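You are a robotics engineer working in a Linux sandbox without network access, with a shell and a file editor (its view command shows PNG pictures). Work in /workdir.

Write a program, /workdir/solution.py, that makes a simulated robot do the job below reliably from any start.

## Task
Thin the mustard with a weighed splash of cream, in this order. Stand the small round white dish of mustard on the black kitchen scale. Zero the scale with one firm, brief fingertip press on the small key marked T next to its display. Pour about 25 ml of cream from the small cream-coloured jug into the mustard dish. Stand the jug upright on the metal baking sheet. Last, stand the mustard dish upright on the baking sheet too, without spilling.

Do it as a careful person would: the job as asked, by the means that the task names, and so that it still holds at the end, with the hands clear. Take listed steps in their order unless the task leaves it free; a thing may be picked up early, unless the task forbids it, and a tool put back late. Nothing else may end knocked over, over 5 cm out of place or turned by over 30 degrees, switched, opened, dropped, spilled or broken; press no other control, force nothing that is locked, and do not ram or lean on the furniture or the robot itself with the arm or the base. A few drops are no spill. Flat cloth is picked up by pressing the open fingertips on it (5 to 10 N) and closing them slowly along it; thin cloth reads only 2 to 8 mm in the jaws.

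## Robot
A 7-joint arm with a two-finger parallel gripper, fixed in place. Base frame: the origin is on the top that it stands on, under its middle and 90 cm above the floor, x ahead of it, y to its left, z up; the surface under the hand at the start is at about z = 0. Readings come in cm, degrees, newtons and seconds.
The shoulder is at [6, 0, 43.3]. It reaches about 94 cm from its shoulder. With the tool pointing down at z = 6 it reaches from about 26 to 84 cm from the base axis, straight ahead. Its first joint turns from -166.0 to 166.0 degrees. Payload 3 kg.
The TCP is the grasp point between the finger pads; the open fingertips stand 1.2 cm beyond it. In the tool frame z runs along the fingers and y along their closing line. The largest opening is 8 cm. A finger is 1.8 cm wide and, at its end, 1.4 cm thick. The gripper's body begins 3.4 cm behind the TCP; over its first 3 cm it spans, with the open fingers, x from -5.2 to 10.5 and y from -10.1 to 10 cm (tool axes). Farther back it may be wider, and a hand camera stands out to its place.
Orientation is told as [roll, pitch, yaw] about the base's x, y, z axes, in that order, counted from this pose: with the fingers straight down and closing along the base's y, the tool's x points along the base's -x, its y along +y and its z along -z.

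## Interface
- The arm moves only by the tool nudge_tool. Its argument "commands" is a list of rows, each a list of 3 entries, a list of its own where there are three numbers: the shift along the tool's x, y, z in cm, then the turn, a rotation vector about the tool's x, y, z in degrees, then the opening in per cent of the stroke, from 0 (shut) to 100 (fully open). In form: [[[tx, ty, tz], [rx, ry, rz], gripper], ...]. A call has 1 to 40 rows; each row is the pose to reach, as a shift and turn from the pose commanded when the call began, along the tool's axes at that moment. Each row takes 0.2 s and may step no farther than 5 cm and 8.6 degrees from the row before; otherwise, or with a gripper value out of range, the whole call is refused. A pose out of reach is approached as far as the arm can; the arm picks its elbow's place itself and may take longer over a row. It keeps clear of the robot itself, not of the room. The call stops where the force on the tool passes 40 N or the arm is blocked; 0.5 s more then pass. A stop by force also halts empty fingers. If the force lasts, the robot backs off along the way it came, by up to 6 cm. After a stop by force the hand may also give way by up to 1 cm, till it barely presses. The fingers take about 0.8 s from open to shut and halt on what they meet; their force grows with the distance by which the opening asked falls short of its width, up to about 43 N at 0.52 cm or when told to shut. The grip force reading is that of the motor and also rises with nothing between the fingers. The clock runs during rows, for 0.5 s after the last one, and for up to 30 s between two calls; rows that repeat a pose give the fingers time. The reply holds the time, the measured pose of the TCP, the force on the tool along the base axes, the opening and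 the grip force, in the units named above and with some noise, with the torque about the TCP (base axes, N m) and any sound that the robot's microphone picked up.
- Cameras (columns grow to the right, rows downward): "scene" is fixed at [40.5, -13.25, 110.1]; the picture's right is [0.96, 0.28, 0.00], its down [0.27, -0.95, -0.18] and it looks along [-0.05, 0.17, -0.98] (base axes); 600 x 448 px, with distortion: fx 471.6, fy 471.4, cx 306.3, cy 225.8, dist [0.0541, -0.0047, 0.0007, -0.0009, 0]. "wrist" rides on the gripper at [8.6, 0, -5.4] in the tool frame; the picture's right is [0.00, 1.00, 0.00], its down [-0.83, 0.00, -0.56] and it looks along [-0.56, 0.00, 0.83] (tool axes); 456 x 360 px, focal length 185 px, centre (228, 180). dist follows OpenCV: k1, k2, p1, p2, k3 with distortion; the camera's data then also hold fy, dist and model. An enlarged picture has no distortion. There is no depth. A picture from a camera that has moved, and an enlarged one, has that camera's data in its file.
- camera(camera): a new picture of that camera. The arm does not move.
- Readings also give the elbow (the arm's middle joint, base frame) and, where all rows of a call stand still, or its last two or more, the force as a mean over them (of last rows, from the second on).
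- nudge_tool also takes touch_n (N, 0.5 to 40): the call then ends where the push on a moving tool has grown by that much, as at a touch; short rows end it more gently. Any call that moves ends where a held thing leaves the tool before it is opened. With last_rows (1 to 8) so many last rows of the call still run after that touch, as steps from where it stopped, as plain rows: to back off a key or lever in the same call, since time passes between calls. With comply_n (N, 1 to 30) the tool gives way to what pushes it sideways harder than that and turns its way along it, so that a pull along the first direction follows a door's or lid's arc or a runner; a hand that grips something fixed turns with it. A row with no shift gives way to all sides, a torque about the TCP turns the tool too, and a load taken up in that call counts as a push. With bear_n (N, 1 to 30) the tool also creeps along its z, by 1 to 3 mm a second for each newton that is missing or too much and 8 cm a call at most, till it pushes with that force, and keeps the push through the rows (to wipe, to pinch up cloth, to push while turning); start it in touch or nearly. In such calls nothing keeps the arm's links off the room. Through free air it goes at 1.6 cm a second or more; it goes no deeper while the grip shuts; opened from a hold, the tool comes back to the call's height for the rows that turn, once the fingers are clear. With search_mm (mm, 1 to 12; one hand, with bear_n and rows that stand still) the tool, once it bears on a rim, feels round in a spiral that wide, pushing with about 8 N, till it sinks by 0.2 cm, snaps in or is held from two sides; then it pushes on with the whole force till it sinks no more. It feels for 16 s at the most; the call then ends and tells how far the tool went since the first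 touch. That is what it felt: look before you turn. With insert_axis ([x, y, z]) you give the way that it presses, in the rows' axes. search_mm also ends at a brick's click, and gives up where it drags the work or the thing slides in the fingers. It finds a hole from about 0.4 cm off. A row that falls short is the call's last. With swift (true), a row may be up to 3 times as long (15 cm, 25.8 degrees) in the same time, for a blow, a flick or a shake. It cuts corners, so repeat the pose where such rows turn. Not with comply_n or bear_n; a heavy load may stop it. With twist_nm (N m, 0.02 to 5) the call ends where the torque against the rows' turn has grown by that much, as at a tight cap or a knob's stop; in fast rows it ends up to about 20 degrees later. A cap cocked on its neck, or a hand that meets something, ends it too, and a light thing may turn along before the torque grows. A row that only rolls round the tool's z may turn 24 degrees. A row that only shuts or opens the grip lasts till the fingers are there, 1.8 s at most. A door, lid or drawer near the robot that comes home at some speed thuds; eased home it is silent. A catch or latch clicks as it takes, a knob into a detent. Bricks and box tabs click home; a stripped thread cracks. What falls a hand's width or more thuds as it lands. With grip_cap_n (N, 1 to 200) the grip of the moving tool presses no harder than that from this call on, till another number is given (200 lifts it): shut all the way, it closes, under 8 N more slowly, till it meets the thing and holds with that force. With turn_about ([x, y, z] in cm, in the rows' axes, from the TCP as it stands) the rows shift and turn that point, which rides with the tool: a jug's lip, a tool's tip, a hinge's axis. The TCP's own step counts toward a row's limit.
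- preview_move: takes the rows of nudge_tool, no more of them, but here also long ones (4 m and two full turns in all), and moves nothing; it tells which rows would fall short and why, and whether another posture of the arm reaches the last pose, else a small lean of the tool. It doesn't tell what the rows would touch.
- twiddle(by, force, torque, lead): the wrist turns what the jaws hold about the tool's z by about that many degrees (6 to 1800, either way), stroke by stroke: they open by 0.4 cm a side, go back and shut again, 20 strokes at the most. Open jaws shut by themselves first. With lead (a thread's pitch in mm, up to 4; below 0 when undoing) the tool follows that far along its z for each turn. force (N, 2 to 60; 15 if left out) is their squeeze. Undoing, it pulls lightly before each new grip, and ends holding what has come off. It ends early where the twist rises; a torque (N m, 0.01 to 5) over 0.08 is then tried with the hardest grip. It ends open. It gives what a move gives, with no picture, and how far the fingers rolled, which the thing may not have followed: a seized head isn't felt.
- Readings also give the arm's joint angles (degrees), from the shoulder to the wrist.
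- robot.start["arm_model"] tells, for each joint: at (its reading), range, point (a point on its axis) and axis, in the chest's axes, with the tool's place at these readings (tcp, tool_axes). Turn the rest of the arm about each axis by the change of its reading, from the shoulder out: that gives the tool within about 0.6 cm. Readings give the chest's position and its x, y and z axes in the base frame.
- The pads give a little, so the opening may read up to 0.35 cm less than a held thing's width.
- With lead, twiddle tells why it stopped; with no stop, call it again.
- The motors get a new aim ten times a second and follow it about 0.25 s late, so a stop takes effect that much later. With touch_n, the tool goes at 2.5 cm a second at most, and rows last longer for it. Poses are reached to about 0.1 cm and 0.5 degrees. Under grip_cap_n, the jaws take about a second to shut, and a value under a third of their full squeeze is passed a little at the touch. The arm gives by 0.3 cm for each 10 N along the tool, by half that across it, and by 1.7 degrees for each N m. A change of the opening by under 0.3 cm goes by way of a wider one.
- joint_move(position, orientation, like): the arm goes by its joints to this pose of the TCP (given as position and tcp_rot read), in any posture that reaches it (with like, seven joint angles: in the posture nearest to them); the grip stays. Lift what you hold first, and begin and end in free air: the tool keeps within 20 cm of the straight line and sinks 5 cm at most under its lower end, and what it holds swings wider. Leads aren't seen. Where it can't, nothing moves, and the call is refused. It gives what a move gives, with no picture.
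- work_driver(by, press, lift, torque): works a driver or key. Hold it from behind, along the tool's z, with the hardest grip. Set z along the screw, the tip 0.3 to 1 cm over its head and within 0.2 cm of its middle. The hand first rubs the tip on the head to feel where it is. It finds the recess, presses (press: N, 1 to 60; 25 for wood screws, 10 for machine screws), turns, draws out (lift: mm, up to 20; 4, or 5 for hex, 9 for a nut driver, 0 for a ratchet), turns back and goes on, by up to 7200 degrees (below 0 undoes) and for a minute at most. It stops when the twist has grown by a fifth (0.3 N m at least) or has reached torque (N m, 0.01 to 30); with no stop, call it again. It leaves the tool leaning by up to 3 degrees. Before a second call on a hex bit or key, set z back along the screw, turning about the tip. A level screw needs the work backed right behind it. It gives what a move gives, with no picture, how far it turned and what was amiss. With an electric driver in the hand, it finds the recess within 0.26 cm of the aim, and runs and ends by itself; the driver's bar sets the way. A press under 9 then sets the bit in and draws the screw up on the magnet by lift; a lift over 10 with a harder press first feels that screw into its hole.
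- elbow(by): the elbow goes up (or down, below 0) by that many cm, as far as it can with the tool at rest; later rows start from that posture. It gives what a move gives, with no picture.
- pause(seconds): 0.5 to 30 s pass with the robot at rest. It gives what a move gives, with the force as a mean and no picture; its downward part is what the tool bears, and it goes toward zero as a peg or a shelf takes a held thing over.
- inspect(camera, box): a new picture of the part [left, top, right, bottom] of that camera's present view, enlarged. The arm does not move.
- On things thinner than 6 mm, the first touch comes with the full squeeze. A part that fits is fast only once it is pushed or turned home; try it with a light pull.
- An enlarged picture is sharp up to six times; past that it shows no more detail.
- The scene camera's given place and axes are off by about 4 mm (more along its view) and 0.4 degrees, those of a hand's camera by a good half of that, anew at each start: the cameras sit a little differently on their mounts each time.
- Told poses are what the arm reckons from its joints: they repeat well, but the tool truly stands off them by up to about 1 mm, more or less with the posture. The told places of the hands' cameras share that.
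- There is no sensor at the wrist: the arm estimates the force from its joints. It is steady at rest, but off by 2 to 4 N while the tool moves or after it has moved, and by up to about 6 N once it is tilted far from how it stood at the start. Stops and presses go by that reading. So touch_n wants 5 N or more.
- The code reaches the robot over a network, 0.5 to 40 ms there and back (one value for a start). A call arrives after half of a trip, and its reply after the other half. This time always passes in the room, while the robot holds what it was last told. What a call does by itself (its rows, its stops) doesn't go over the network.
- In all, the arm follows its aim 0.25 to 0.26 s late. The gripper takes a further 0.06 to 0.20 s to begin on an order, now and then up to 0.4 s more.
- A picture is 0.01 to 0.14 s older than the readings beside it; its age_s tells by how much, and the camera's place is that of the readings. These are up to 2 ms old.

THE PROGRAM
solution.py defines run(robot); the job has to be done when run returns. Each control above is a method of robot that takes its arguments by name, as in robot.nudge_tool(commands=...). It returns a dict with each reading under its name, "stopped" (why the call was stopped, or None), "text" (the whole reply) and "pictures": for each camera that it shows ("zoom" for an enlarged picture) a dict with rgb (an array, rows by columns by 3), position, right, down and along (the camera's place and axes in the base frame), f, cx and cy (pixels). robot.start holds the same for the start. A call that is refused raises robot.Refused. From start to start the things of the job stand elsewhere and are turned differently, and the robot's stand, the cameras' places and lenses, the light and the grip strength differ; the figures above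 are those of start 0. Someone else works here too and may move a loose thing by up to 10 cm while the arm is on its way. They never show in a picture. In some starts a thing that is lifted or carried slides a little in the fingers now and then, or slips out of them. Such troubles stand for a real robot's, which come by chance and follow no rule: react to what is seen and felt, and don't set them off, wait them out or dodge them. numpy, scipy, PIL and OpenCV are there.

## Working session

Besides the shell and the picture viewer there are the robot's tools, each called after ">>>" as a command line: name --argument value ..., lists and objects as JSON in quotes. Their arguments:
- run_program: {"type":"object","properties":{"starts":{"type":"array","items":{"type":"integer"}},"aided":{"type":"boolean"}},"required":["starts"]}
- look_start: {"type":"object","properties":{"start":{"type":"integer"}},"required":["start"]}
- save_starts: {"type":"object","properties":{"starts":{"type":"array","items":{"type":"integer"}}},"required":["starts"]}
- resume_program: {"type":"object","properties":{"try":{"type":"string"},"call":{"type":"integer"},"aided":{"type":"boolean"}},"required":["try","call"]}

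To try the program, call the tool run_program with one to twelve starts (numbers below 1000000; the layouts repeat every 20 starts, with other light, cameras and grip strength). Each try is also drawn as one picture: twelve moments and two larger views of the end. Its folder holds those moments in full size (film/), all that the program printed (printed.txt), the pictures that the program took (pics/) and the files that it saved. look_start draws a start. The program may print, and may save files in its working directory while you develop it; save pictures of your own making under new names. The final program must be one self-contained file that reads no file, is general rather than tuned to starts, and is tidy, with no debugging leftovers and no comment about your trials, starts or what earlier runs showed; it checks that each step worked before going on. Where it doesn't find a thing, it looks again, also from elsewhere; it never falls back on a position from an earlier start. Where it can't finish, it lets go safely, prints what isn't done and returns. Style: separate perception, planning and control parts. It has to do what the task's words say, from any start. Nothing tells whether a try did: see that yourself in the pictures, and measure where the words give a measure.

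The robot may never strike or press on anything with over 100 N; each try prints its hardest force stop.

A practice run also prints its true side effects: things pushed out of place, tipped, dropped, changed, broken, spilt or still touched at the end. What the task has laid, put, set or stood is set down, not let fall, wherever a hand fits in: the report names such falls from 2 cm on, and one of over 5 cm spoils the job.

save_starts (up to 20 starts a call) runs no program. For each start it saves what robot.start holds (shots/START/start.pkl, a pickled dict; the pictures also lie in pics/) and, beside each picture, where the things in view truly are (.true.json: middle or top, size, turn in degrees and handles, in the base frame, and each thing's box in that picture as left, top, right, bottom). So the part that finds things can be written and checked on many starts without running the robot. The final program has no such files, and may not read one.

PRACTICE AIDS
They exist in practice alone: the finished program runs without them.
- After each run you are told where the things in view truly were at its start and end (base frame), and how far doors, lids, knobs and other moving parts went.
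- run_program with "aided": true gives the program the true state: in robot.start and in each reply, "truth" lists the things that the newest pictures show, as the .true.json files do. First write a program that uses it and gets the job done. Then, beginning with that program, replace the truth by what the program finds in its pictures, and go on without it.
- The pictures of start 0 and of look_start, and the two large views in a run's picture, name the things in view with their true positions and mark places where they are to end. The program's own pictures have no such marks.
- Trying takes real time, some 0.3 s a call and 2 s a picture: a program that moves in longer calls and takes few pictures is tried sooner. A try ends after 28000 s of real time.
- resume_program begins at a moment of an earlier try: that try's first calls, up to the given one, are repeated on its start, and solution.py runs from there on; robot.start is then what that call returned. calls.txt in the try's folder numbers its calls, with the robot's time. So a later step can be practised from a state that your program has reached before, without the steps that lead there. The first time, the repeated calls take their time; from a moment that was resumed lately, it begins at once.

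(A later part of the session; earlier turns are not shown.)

View /tmp/wrist_0.png

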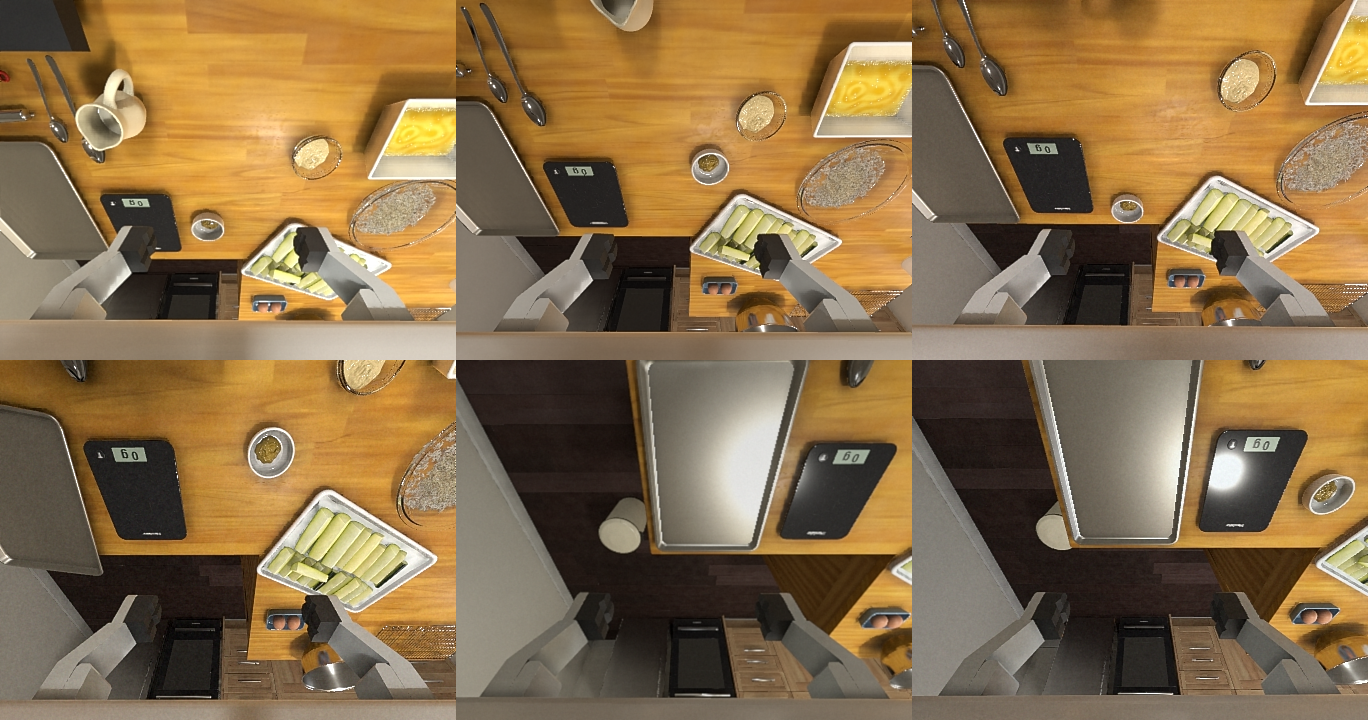

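```bash
mkdir -p /workdir/dev; cd /workdir; cat > dev/lib0.py <<'E'
import numpy as np, pickle, time
from scipy.spatial.transform import Rotation as Rot
R0=np.diag([-1.,1,-1])
def rot_of(rpy): return Rot.from_euler('xyz',rpy,degrees=True).as_matrix()@R0
def rpy_of(R): return Rot.from_matrix(R@R0).as_euler('xyz',degrees=True)
def Rz(a): return Rot.from_euler('z',a,degrees=True).as_matrix()
def Ry(a): return Rot.from_euler('y',a,degrees=True).as_matrix()
def tool(yaw,pitch=0): return Rz(yaw)@Ry(pitch)@R0
CAMP=np.array([8.6,0,-5.4])
class Arm:
    def __init__(s,robot):
        s.r=robot; s.last=robot.start; s.grip=100 if robot.start['gripper_width']>7.8 else 0; s.truth={}
        s.take(robot.start)
    def take(s,o):
        if 'position' in o:
            s.last=o; s.p=np.array(o['position'],float); s.R=rot_of(o['tcp_rot'])
        for t in o.get('truth',[]) or []: s.truth[t['name']]=t
        return o
    def rows(s,poses,grip=None):
        g=s.grip if grip is None else grip
        return [[(s.R.T@(p-s.p)).tolist(),Rot.from_matrix(s.R.T@R).as_rotvec(degrees=True).tolist(),g] for p,R in poses]
    def move(s,p,R=None,step=4.0,turn=7.5,grip=None,hold=0,**kw):
        R=s.R if R is None else R; p=np.array(p,float)
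        if grip is not None: s.grip=grip
        rv=Rot.from_matrix(s.R.T@R).as_rotvec()
        n=int(max(1,np.ceil(np.linalg.norm(p-s.p)/step),np.ceil(np.degrees(np.linalg.norm(rv))/turn)))
        poses=[(s.p+(p-s.p)*k/n,s.R@Rot.from_rotvec(rv*k/n).as_matrix()) for k in range(1,n+1)]+[(p,R)]*hold
        for i in range(0,len(poses),40):
            o=s.take(s.r.nudge_tool(commands=s.rows(poses[i:i+40]),**kw))
            if o['stopped']: print('STOP',o['stopped']); break
        return o
    def setgrip(s,g,**kw):
        s.grip=g
        return s.take(s.r.nudge_tool(commands=[[[0,0,0],[0,0,0],g]],**kw))
    def look_from(s,target,yaw,pitch,dist,**kw):
        R=tool(yaw,pitch); a=R@np.array([-0.56,0,0.83]); c=np.array(target)-a*dist
        return s.move(c-R@CAMP,R,**kw)
    def zoom(s,cam,pt,half):
        o=s.take(s.r.camera(camera=cam)); P=o['pictures'][cam]
        d=np.array(pt)-P['position']; z=d@P['along']; u=P['cx']+P['f']*(d@P['right'])/z; v=P['cy']+P['f']*(d@P['down'])/z; h=P['f']*half/z
        H,W=P['rgb'].shape[:2]
        o=s.take(s.r.inspect(camera=cam,box=[int(max(0,u-h)),int(max(0,v-h)),int(min(W,u+h)),int(min(H,v+h))]))
        return o
def brief(o): return {k:o.get(k) for k in ['time','position','tcp_rot','contact_force','ft_torque','gripper_width','grip_force','joint angles','stopped']}
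E
cat dev/lib0.py > solution.py; cat >> solution.py <<'E'
def run(robot):
    a=Arm(robot); T=a.truth
    print(robot.start.keys()); print(T)
    jug=np.array(T['milk jug']['centre']); dish=np.array(T['mustard dish']['centre']); key=np.array(T['kitchen scale tare button']['centre']); pan=np.array(T['kitchen scale pan']['top'])
    o=a.zoom('scene',jug,9); print(o['text']); print({k:(v if k!='rgb' else v.shape) for k,v in o['pictures']['zoom'].items()})
    a.zoom('scene',dish,7); a.zoom('scene',(key+pan)/2,12)
    o=a.look_from(jug,45,34,30); print(o['text']); print(o.keys(), o.get('pictures',{}).keys())
    o=a.zoom('wrist',jug,9); print({k:(v if k!='rgb' else v.shape) for k,v in o['pictures']['zoom'].items()})
    o=a.look_from(dish,30,34,24); print(brief(o))
    a.zoom('wrist',dish,6)
    o=a.look_from((key+pan)/2,0,34,28); print(brief(o))
    a.zoom('wrist',(key+pan)/2,13); a.zoom('wrist',key+[0,3,0],6)
    o=a.look_from(dish,0,-15,24); print(brief(o))
    a.zoom('wrist',dish,6)
    o=a.move(a.p+[0,0,15]);
    o=a.move([30,30,30],tool(-60,0)); print(brief(o))
    o=a.look_from(jug,-119,-25,30); print(brief(o))
    a.zoom('wrist',jug,9)
E
```

```text
(no output)
```

>>> run_program --starts '[0]' --aided true

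```text
start 0: the program ran to its end; ended at 16 s after 25 calls; force stops 0; side effects: none; picture: runs/002_start0/film.png
truly, at the start (base frame, cm): mustard dish middle [52.8, 33.8, 1.6], turned -176.0 degrees; kitchen scale pan top [54.8, 17.0, 1.8], turned -90.0 degrees; kitchen scale tare button middle [44.4, 11.5, 1.9], slid to -0.0 (shut 0.0, open 0.2); milk jug middle [21.8, 22.1, 5.0], turned 151.0 degrees; baking sheet top [48.5, -9.5, 0.4], turned 0.0 degrees; small glass bowl middle [31.4, 55.8, 2.3], turned -90.0 degrees; spoon middle [24.5, 11.5, 0.9], turned 6.0 degrees; teaspoon middle [22.5, 7.0, 0.7], turned -2.0 degrees
truly, at the end (base frame, cm): mustard dish middle [52.8, 33.8, 1.6], turned -176.0 degrees; kitchen scale pan top [54.8, 17.0, 1.8], turned -90.0 degrees; kitchen scale tare button middle [44.4, 11.5, 1.9], slid to -0.0 (shut 0.0, open 0.2); milk jug middle [21.8, 22.1, 5.0], turned 151.0 degrees; baking sheet top [48.5, -9.5, 0.4], turned 0.0 degrees; small glass bowl middle [31.4, 55.8, 2.3], turned -90.0 degrees; spoon middle [24.5, 11.5, 0.9], turned 6.0 degrees; teaspoon middle [22.5, 7.0, 0.7], turned -2.0 degrees; kitchen scale middle [53.0, 17.0, 0.9], turned -90.0 degrees; zucchini stick middle [61.9, 56.0, 1.9], turned -110.0 degrees
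truly, parts that move: kitchen scale tare button slides from 0 (shut) to 2 (open) mm: -0 at the start, -0 to -0 on the way, -0 at the end
5, 110.1 ]), 'right': array([0.9615, 0.275 , 0.    ]), 'down': array([ 0.2707, -0.9465, -0.1758]), 'along': array([-0.0483,  0.169 , -0.9844]), 'f': 2744.3, 'cx': 507.7, 'cy': 724.3, 'age_s': 0.077, 'rgb': (447, 600, 3)}
time: 2.4
position: [24.71, 25.01, 25.77]
tcp_rot: [0.0, 34.0, 45.1]
contact_force: [-0.2, 1.2, 3.9]
ft_torque: [-0.05, -0.02, -0.03]
gripper_width: 7.99
grip_force: 0.1
joint angles: [58.9, -1.9, -7.7, 148.1, 3.5, 67.7, 4.0]
elbow: [10.59, 5.49, 75.21]
joints allow a turn about the tool's z of: [110.0, -210.0]
chest position: [0.02, 0.0, 43.31]
chest axes: [[1.0, 0.0, 0.0], [0.0, 1.0, 0.0], [0.0, 0.0, 1.0]]
dict_keys(['stopped', 'text', 'time', 'position', 'tcp_rot', 'contact_force', 'ft_torque', 'gripper_width', 'grip_force', 'joint angles', 'elbow', "joints allow a turn about the tool's z of", 'chest position', 'chest axes', 'truth', 'pictures']) dict_keys([])
{'position': array([21.81, 22.15, 35.09]), 'right': array([-0.7084,  0.7058, -0.0013]), 'down': array([0.7058, 0.7084, 0.0037]), 'along': array([ 0.0035,  0.0017, -1.    ]), 'f': 600.5, 'cx': 229.6, 'cy': 184.9, 'age_s': 0.026, 'rgb': (360, 456, 3)}
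{'time': 4.7, 'position': [56.32, 35.82, 16.39], 'tcp_rot': [0.3, 34.2, 30.0], 'contact_force': [-2.6, 0.5, 2.6], 'ft_torque': [-0.28, -0.23, -0.22], 'gripper_width': 7.99, 'grip_force': 0.1, 'joint angles': [42.4, 55.0, -11.3, 72.7, 11.2, 87.6, -0.9], 'stopped': None}
{'time': 6.7, 'position': [53.76, 14.21, 20.61], 'tcp_rot': [-0.3, 33.4, 0.0], 'contact_force': [-0.7, -0.3, 1.8], 'ft_torque': [-0.08, 0.09, -0.16], 'gripper_width': 7.99, 'grip_force': 0.1, 'joint angles': [34.2, 31.2, -21.8, 110.6, 18.0, 74.8, 1.8], 'stopped': None}
{'time': 8.7, 'position': [44.37, 33.83, 14.4], 'tcp_rot': [0.4, -14.8, -0.3], 'contact_force': [0.2, 1.0, 2.1], 'ft_torque': [-0.14, 0.11, 0.08], 'gripper_width': 7.99, 'grip_force': 0.0, 'joint angles': [73.9, 29.5, -26.1, 139.6, 15.1, 4.1, 37.1], 'stopped': None}
{'time': 12.4, 'position': [30.05, 30.07, 30.0], 'tcp_rot': [0.3, 0.2, -60.1], 'contact_force': [0.5, -1.3, 1.0], 'ft_torque': [0.07, 0.12, 0.18], 'gripper_width': 7.99, 'grip_force': 0.2, 'joint angles': [72.4, -16.6, -22.6, 157.5, -10.1, 37.9, 118.8], 'stopped': None}
{'time': 15.5, 'position': [29.46, 35.09, 20.24], 'tcp_rot': [-1.7, -22.9, -112.1], 'contact_force': [-1.3, -0.1, 3.5], 'ft_torque': [0.15, -0.18, -0.03], 'gripper_width': 7.99, 'grip_force': 0.0, 'joint angles': [-41.7, -98.8, 90.0, 128.5, 77.6, 108.6, 118.5], 'stopped': None}
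```

```bash
cd /workdir; ls -R runs/002_start0; head -c 3000 runs/002_start0/printed.txt; cat runs/002_start0/calls.txt | cut -c1-200; cat > dev/mont.py <<'E'
import sys
from PIL import Image, ImageDraw
def mont(files,out,cols=3,w=600):
    ims=[Image.open(f).convert('RGB') for f in files]
    ims=[im.resize((w,int(im.size[1]*w/im.size[0])),Image.LANCZOS) for im in ims]
    h=max(im.size[1] for im in ims); rows=(len(ims)+cols-1)//cols
    M=Image.new('RGB',(w*cols,h*rows))
    for i,im in enumerate(ims):
        ImageDraw.Draw(im).text((3,3),'/'.join(files[i].split('/')[-3:]).replace('pics/',''),fill=(0,255,0))
        M.paste(im,((i%cols)*w,(i//cols)*h))
    M.save(out)
if __name__=='__main__':
    mont(sys.argv[4:],sys.argv[1],int(sys.argv[2]),int(sys.argv[3]))
E
python3 dev/mont.py /tmp/m.png 3 600 runs/002_start0/pics/*zoom*.png
```

```text
runs/002_start0:
calls.txt
film
film.png
pics
printed.txt
solution.py

runs/002_start0/film:
00_0s.png
01_0s.png
02_0s.png
03_0s.png
04_0s.png
05_0s.png
06_0s.png
07_7s.png
08_7s.png
09_12s.png
10_12s.png
11_16s.png

runs/002_start0/pics:
000_scene.json
000_scene.png
000_wrist.json
000_wrist.png
001_scene.json
001_scene.png
002_zoom.json
002_zoom.png
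003_scene.json
003_scene.png
004_zoom.json
004_zoom.png
005_scene.json
005_scene.png
006_zoom.json
006_zoom.png
008_wrist.json
008_wrist.png
009_zoom.json
009_zoom.png
011_wrist.json
011_wrist.png
012_zoom.json
012_zoom.png
015_wrist.json
015_wrist.png
016_zoom.json
016_zoom.png
017_wrist.json
017_wrist.png
018_zoom.json
018_zoom.png
020_wrist.json
020_wrist.png
021_zoom.json
021_zoom.png
026_wrist.json
026_wrist.png
027_zoom.json
027_zoom.png
dict_keys(['stopped', 'text', 'time', 'position', 'tcp_rot', 'contact_force', 'ft_torque', 'gripper_width', 'grip_force', 'joint angles', 'elbow', 'chest position', 'chest axes', 'truth', 'pictures', 'arm_model'])
{'mustard dish': {'name': 'mustard dish', 'centre': [52.8, 33.8, 1.6], 'size': [8.4, 8.4, 3.1], 'yaw': -176.0, 'tilt': 0, 'foot_top_z': [0.0, 3.1]}, 'kitchen scale pan': {'name': 'kitchen scale pan', 'top': [54.8, 17.0, 1.8], 'size': [14.6, 14.0], 'yaw': -90.0}, 'kitchen scale tare button': {'name': 'kitchen scale tare button', 'centre': [44.4, 11.5, 1.9], 'handles': [[44.4, 11.5, 2.1]], 'moves': 'slides', 'axis': [0.0, 0.0, -1.0], 'now': -0.0, 'shut_open': [0.0, 0.2]}, 'milk jug': {'name': 'milk jug', 'centre': [21.8, 22.1, 5.0], 'size': [11.5, 7.5, 10.0], 'yaw': 151.0, 'tilt': 0, 'foot_top_z': [0.0, 10.0], 'handles': [[17.1, 24.6, 6.4]]}, 'baking sheet': {'name': 'baking sheet', 'top': [48.5, -9.5, 0.4], 'size': [35.5, 23.5], 'yaw': 0.0}, 'small glass bowl': {'name': 'small glass bowl', 'centre': [31.4, 55.8, 2.3], 'size': [9.0, 9.0, 4.6], 'yaw': -90.0, 'tilt': 0, 'foot_top_z': [0.0, 4.6]}, 'spoon': {'name': 'spoon', 'centre': [24.5, 11.5, 0.9], 'size': [18.9, 3.9, 1.8], 'yaw': 6.0, 'tilt': 0, 'foot_top_z': [0.0, 1.8], 'handles': [[21.9, 11.2, 0.8]]}, 'teaspoon': {'name': 'teaspoon', 'centre': [22.5, 7.0, 0.7], 'size':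 [14.0, 2.9, 1.4], 'yaw': -2.0, 'tilt': 0, 'foot_top_z': [0.0, 1.4], 'handles': [[20.6, 7.1, 0.7]]}}
5.82 times; it has an f, cx and cy of its own
{'position': array([ 40.5 , -13.25, 110.1 ]), 'right': array([0.9615, 0.275 , 0.    ]), 'down': array([ 0.2707, -0.9465, -0.1758]), 'along': array([-0.0483,  0.169 , -0.9844]), 'f': 2744.3, 'cx': 507.7, 'cy': 724.3, 'age_s': 0.077, 'rgb': (447, 600, 3)}
time: 2.4
position: [24.71, 25.01, 25.77]
tcp_rot: [0.0, 34.0, 45.1]
contact_force: [-0.2, 1.2, 3.9]
ft_torque: [-0.05, -0.02, -0.03]
gripper_width: 7.99
grip_force: 0.1
joint angles: [58.9, -1.9, -7.7, 148.1, 3.5, 67.7, 4.0]
elbow: [10.59, 5.49, 75.21]
joints allow a turn about the tool's z of: [110.0, -210.0]
chest position: [0.02, 0.0, 43.31]
chest axes: [[1.0, 0.0, 0.0], [0.0, 1.0, 0.0], [0.0, 0.0, 1.0]]
dict_keys(['stopped', 'text', 'time', 'position', 'tcp_rot', 'contact_force', 'ft_torque', 'gripper_width', 'grip_force', 'joint angles', 'elbow', "joints allow a turn about the tool's z of", 'chest position', 'chest axes', 'truth', 'pictures']) dict_keys([])
{'position': array([21.81, 22.15, 35.09]), 'right': array([-0.7084,  0.7058, -0.0013]), 'down': array([0.7058, 0.7084, 0.0037]), 'along': array([ 0.0035,  0.0017, -1.    ]), 'f': 600.5, 'cx': 229.6, 'cy': 184.9, 'age_s': 0.026, 'rgb': (360, 456, 3)}
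{'time': 4.7, 'position': [56.32, 35.82, 16.39], 'tcp_rot': [0.3, 34.2, 30.0], 'contact_force': [-2.6, 0.5, 2.6], 'ft_torque': [-0.28, -0.23, -0.22], 'gripper_width': 7.99, 'grip_force': 0.1, 'joint angles': [42.4, 55.0, -11.3, 72.7, 11.2, 87.6, -0.9], 'stopped': None}
{'time': 6.7, 'position': [53.76, 14.21, 20.61], 'tcp_r1 0.0 s camera
2 0.1 s inspect
3 0.1 s camera
4 0.1 s inspect
5 0.2 s camera
6 0.2 s inspect
7 2.4 s nudge_tool
8 2.4 s camera
9 2.4 s inspect
10 4.7 s nudge_tool
11 4.8 s camera
12 4.8 s inspect
13 6.7 s nudge_tool
14 6.7 s camera
15 6.7 s inspect
16 6.7 s camera
17 6.8 s inspect
18 8.7 s nudge_tool
19 8.7 s camera
20 8.8 s inspect
21 10.1 s nudge_tool
22 12.4 s nudge_tool
23 15.5 s nudge_tool
24 15.6 s camera
25 15.6 s inspect
```

View /tmp/m.png

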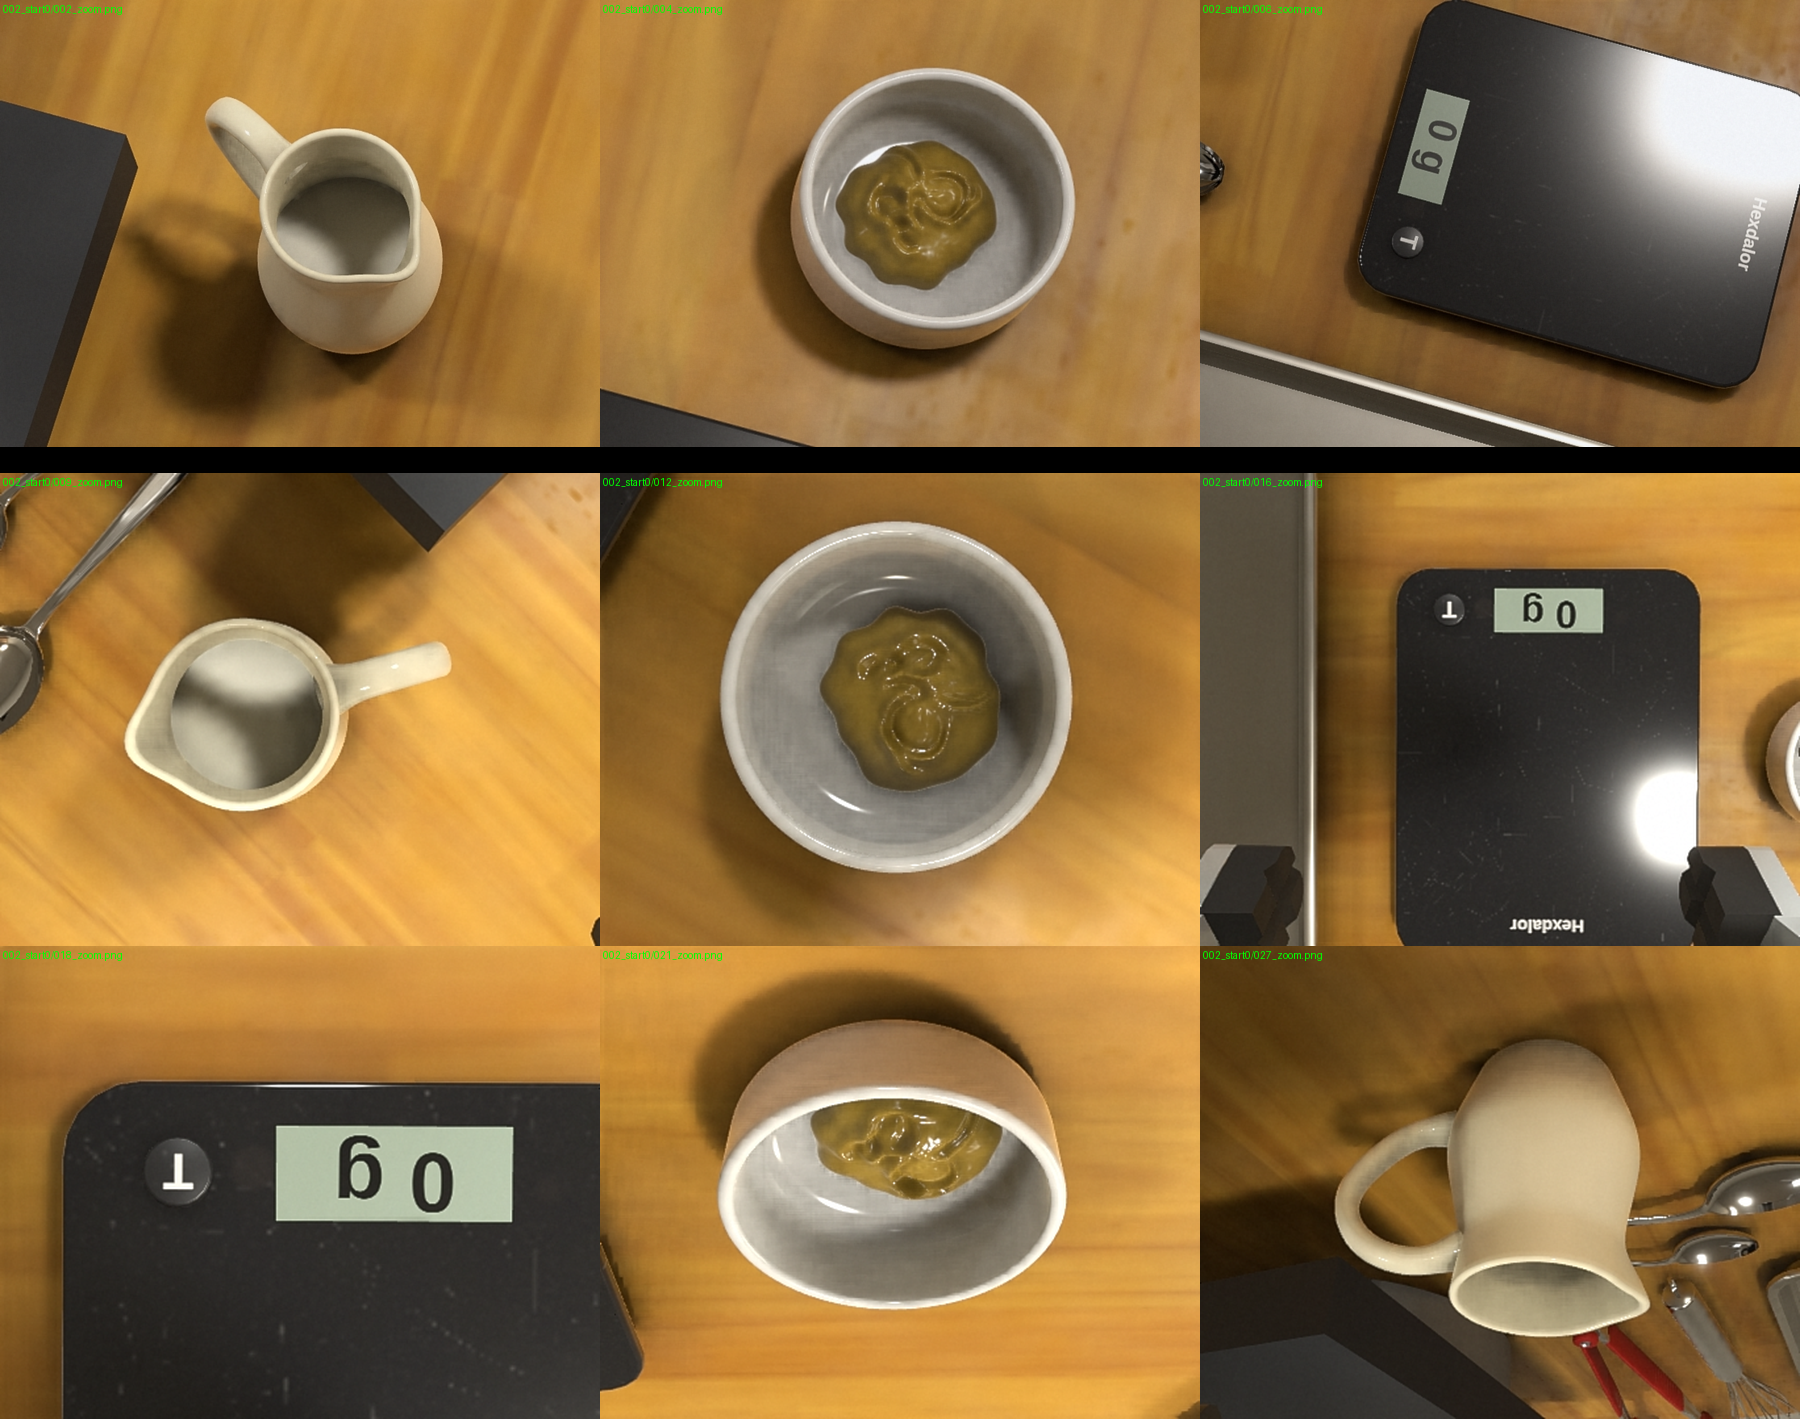

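View /workdir/runs/002_start0/film.png

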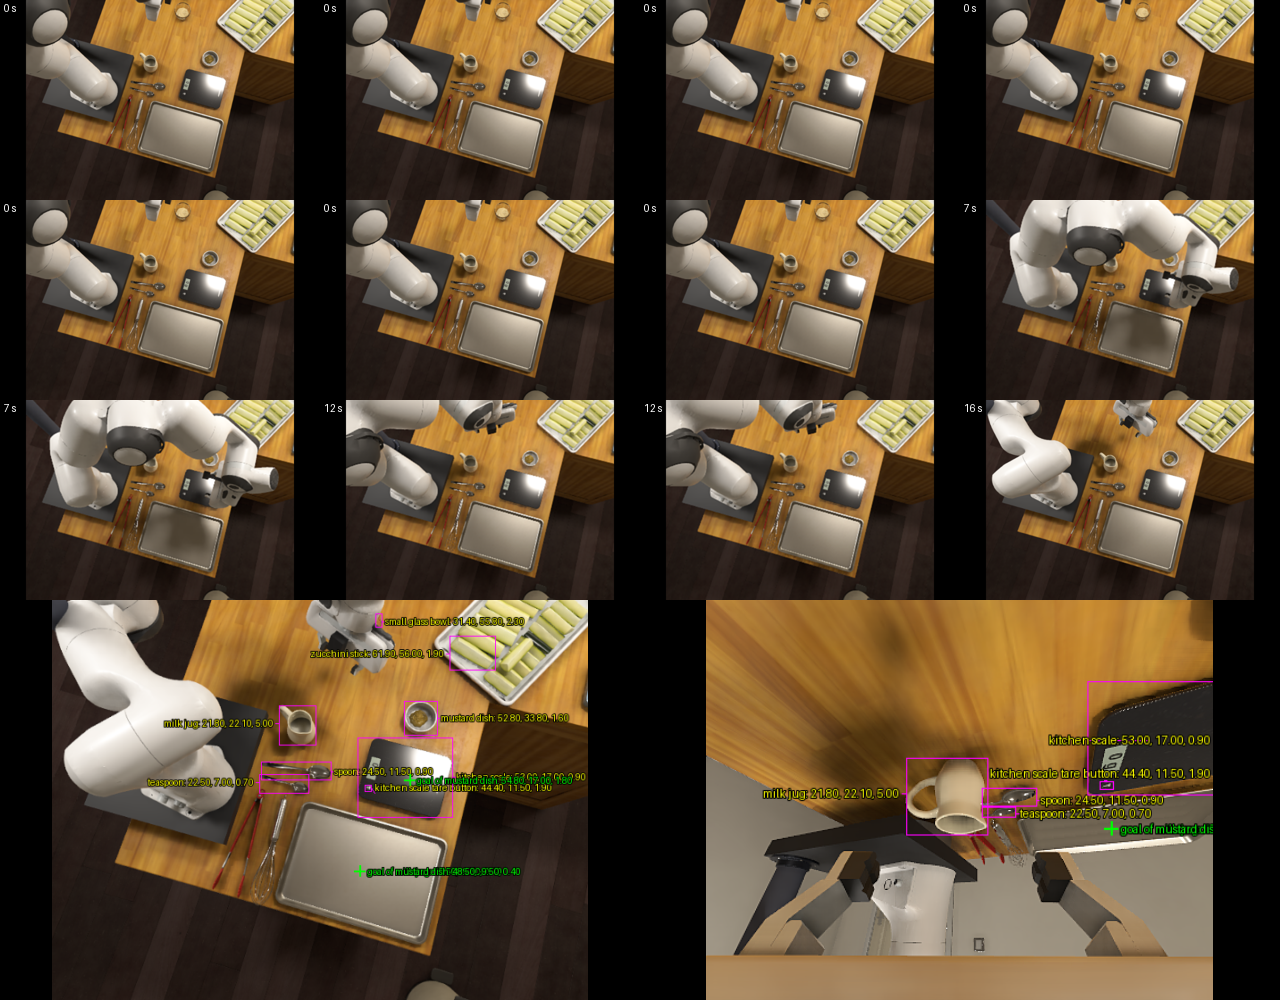

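```bash
cd /workdir; cat > dev/vis.py <<'E'
import json, numpy as np, cv2
from PIL import Image
def load(path):
    path=path.replace('.png','').replace('.json','')
    d=json.load(open(path+'.json')); d={k:(np.array(v) if isinstance(v,list) else v) for k,v in d.items()}
    d['rgb']=np.array(Image.open(path+'.png').convert('RGB')); return d
def proj(P,X):
    d=np.asarray(X,float)-P['position']; z=d@P['along']; x=d@P['right']/z; y=d@P['down']/z
    if P.get('dist') is not None:
        k1,k2,p1,p2,k3=P['dist']; r=x*x+y*y; g=1+k1*r+k2*r*r+k3*r**3
        x,y=x*g+2*p1*x*y+p2*(r+2*x*x), y*g+p1*(r+2*y*y)+2*p2*x*y
    return np.stack([P['cx']+P['f']*x,P['cy']+P.get('fy',P['f'])*y],-1)
def ortho(P,c,z,half,res,yaw=0):
    n=int(2*half/res); u=(np.arange(n)-(n-1)/2)*res; U,V=np.meshgrid(u,-u)
    cs,sn=np.cos(np.radians(yaw)),np.sin(np.radians(yaw))
    X=np.stack([c[0]+U*cs-V*sn,c[1]+U*sn+V*cs,np.full_like(U,z)],-1); uv=proj(P,X).astype(np.float32)
    return cv2.remap(P['rgb'],uv[...,0],uv[...,1],cv2.INTER_CUBIC)
def grid(im,half,res,step=1):
    im=im.copy(); n=im.shape[0]; o=im.copy()
    for k in np.arange(-int(half),int(half)+.01,step):
        p=int(round((n-1)/2+k/res)); col=(255,0,0) if abs(k)<1e-6 else (0,255,255)
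        cv2.line(o,(p,0),(p,n),col,1); cv2.line(o,(0,p),(n,p),col,1)
    return (im*0.6+o*0.4).astype(np.uint8)
def line(im,P,X,col=(0,255,0),s=1,closed=True):
    uv=(proj(P,X)+0.5)*s-0.5
    cv2.polylines(im,[np.round(uv*16).astype(np.int32)],closed,col,1,cv2.LINE_AA,4)
def circ(c,r,z,n=90):
    t=np.linspace(0,2*np.pi,n,endpoint=False); return np.stack([c[0]+r*np.cos(t),c[1]+r*np.sin(t),np.full(n,z)],-1)
E
python3 - <<'E'
import sys; sys.path.insert(0,'dev')
from vis import *
D='runs/002_start0/pics/'
a=grid(ortho(load(D+'009_zoom'),[21.8,22.1],9.9,8.5,0.02,151-180),8.5,0.02)
P=load(D+'027_zoom')
# vertical plane through handle axis
h=np.array([np.cos(np.radians(151)),np.sin(np.radians(151)),0]); u=(np.arange(850)-424.5)*0.02; U,V=np.meshgrid(u,-u)
X=np.array([21.8,22.1,5])-U[...,None]*h+V[...,None]*np.array([0,0,1]); uv=proj(P,X).astype(np.float32)
b=grid(cv2.remap(P['rgb'],uv[...,0],uv[...,1],cv2.INTER_CUBIC),8.5,0.02)
Image.fromarray(np.hstack([a,b])).save('/tmp/a.png')
a=grid(ortho(load(D+'012_zoom'),[52.8,33.8],3.0,6,0.02),6,0.02)
b=grid(ortho(load(D+'021_zoom'),[52.8,33.8],3.0,6,0.02),6,0.02)
c=grid(ortho(load(D+'016_zoom'),[53,17],1.8,12,0.04),12,0.04)
d=grid(ortho(load(D+'012_zoom'),[52.8,33.8],1.0,6,0.02),6,0.02)
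e=grid(ortho(load(D+'021_zoom'),[52.8,33.8],1.0,6,0.02),6,0.02)
f=grid(ortho(load(D+'018_zoom'),[44.4,15],1.8,6,0.02),6,0.02)
Image.fromarray(np.vstack([np.hstack([a,b,c]),np.hstack([d,e,f])])).save('/tmp/b.png')
E
```

```text
(no output)
```

View /tmp/a.png

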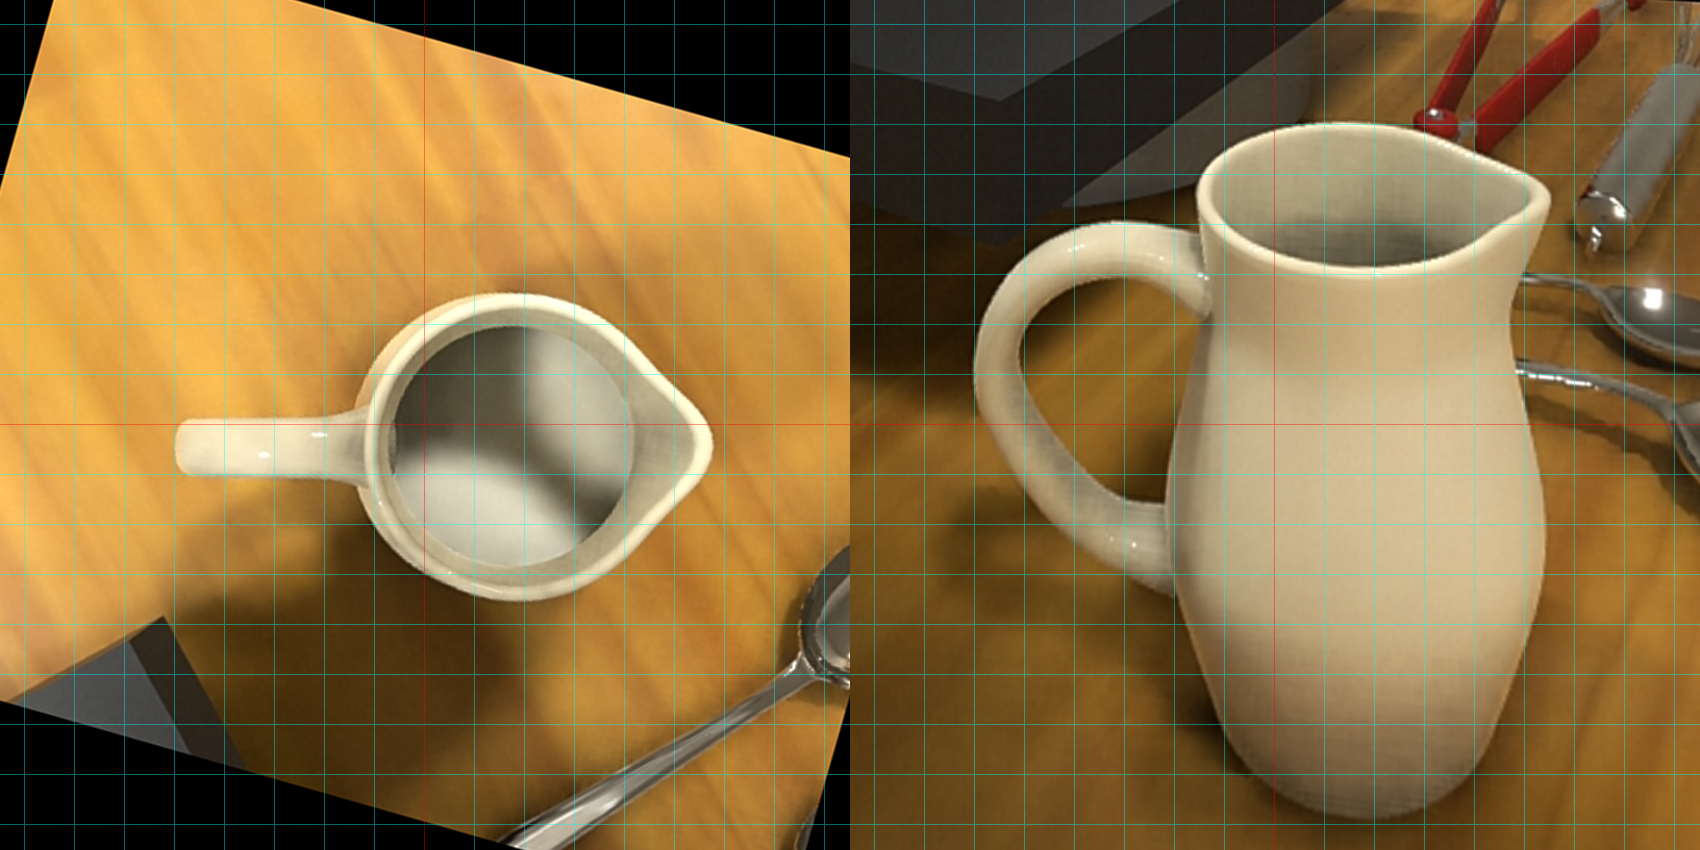

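View /tmp/b.png

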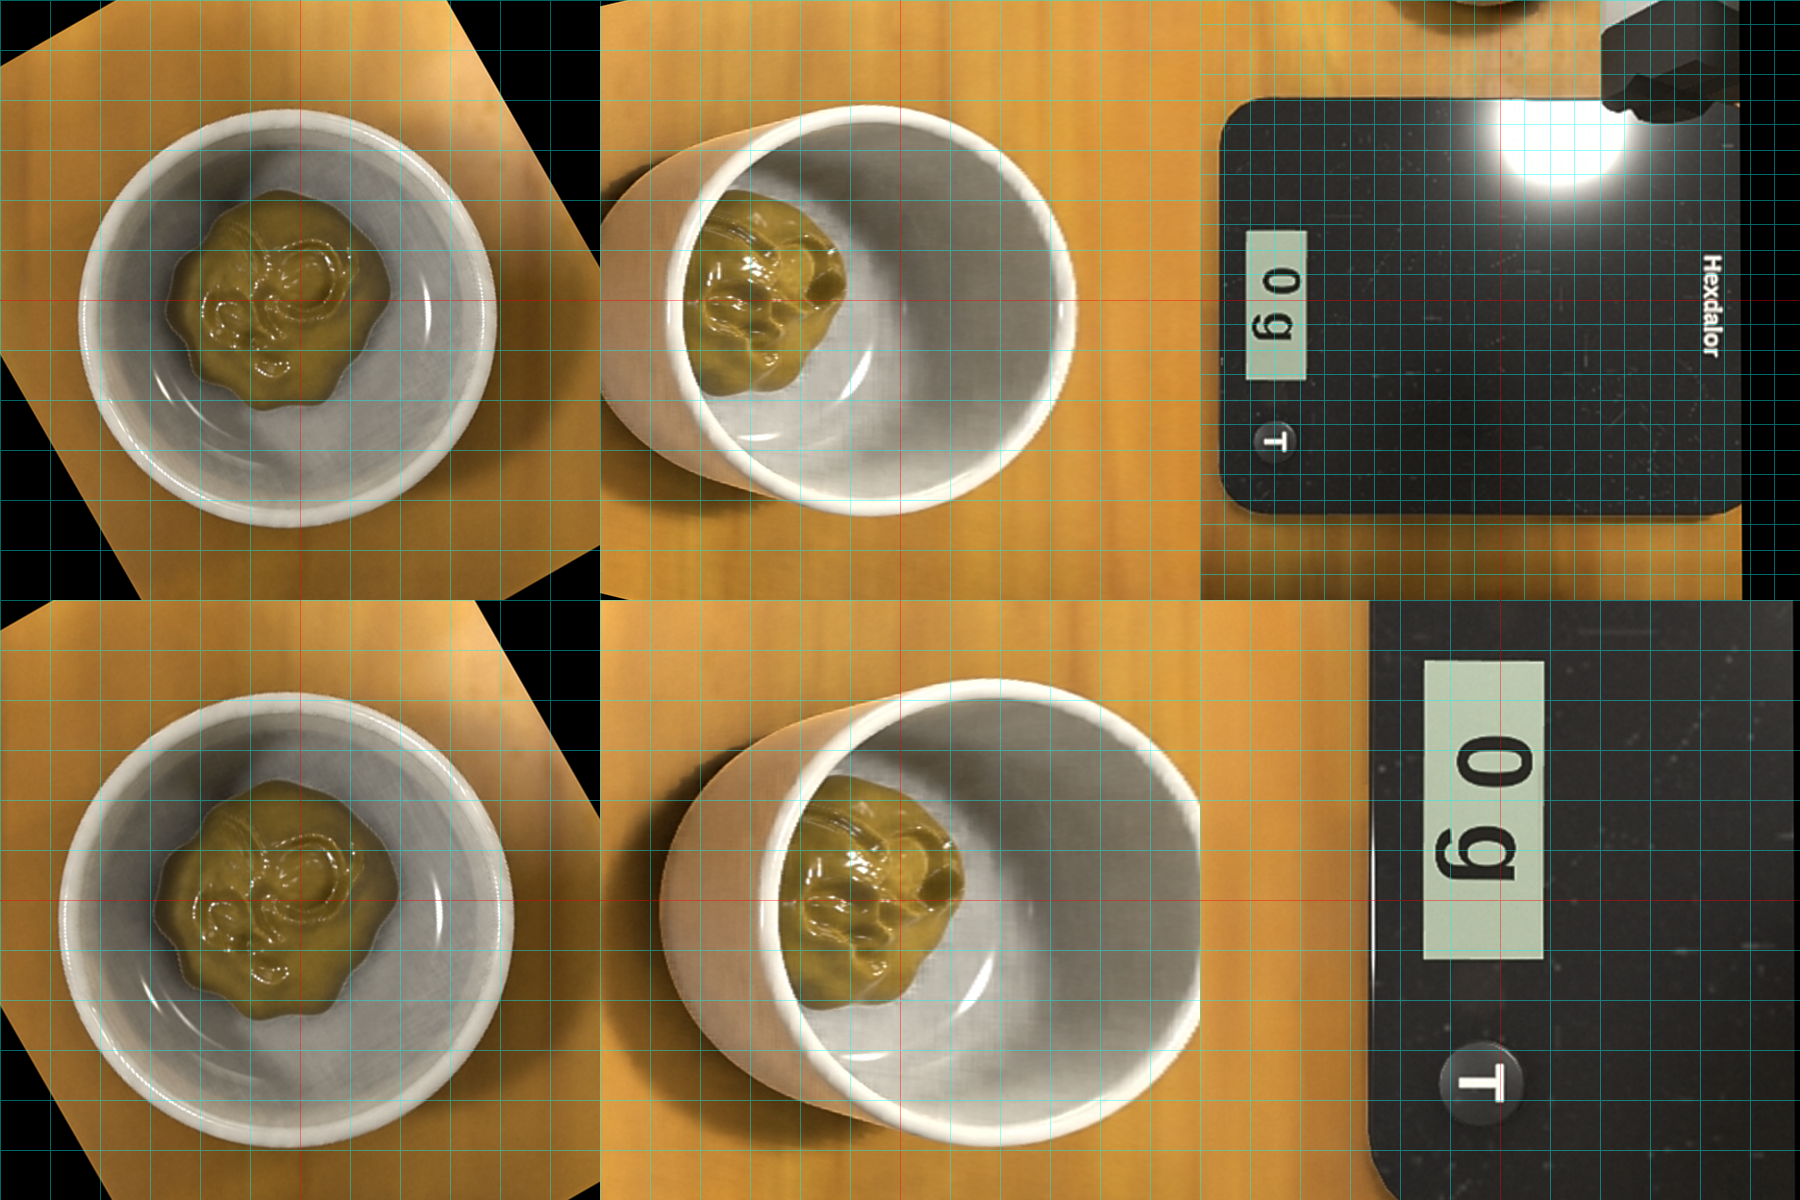

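```bash
cd /workdir; cat dev/lib0.py > solution.py; cat >> solution.py <<'E'
def uv(a): return np.array([np.cos(np.radians(a)),np.sin(np.radians(a)),0])
UP=np.array([0,0,1.])
def run(robot):
    a=Arm(robot); T=a.truth
    def P(tag,o): print(tag,brief(o))
    def tr(n): 
        a.take(robot.camera(camera='wrist')); print('   truth',T[n])
    J=T['milk jug']; hy=J['yaw']; jug=np.array(J['centre'])*[1,1,0]-2.0*uv(hy)
    dish=np.array(T['mustard dish']['centre'])*[1,1,0]; key=np.array(T['kitchen scale tare button']['centre']); pan=np.array(T['kitchen scale pan']['top'])
    ax=T['kitchen scale pan']['yaw']+90; disp=pan-10.4*uv(ax); sheet=np.array(T['baking sheet']['top'])
    yaw=ax; off=uv(yaw+90)*4.0
    P('above',a.move(dish+off+12*UP,tool(yaw),grip=30))
    tr('mustard dish')
    P('down',a.move(dish+off+2.8*UP,tool(yaw),step=2,hold=2))
    tr('mustard dish')
    P('shut',a.setgrip(0)); tr('mustard dish')
    P('lift',a.move(a.p+4*UP,step=1,hold=2)); tr('mustard dish')
    P('over',a.move(pan+off+5*UP,step=2,hold=2)); tr('mustard dish')
    P('set',a.move(pan+off+2.0*UP,step=0.3,touch_n=5)); tr('mustard dish')
    a.zoom('wrist',disp,5)
    P('open',a.setgrip(30)); tr('mustard dish')
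    P('up',a.move(a.p+8*UP,step=2)); tr('mustard dish'); a.zoom('wrist',disp,5)
    P('key',a.move(key+8*UP,tool(yaw),grip=0)); P('key',a.move(key+2.2*UP,tool(yaw),step=2,hold=2)); tr('kitchen scale tare button')
    z=a.p[2]
    rows=a.rows([(key*[1,1,0]+UP*(z-0.3*k),tool(yaw)) for k in range(1,7)]+[(key*[1,1,0]+UP*(z-0.5),tool(yaw)),(key*[1,1,0]+UP*(z+1),tool(yaw))])
    o=a.take(robot.nudge_tool(commands=rows,touch_n=6,last_rows=2)); print(o['text'])
    P('up',a.move(key+12*UP+[0,5,0],grip=100)); a.zoom('wrist',disp,5)
    yaw=hy-180
    P('up',a.move(a.p+8*UP))
    P('jug',a.move(jug+16*UP,tool(yaw))); tr('milk jug')
    P('jug',a.move(jug+7.9*UP,tool(yaw),step=2,hold=2)); tr('milk jug')
    P('shut',a.setgrip(0)); tr('milk jug')
    P('lift',a.move(a.p+6*UP,step=1,hold=2)); tr('milk jug')
    def pose(d,th,lip):
        R=tool(d,th); return lip-R@np.array([-3.85,0,-2.1]),R
    for d in (ax+55,ax-55):
        P('carry',a.move(pan-12*uv(d)+12*UP,tool(d),step=2,turn=5))
        P('tilt',a.move(*pose(d,25,pan-1.5*uv(d)+10.5*UP),step=1.5,turn=4)); tr('milk jug')
        a.zoom('wrist',disp,5)
        a.take(robot.camera(camera='scene'))
        if d>ax: P('carry',a.move(pan-12*uv(d)+12*UP,tool(d),step=2,turn=5))
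E
```

```text
(no output)
```

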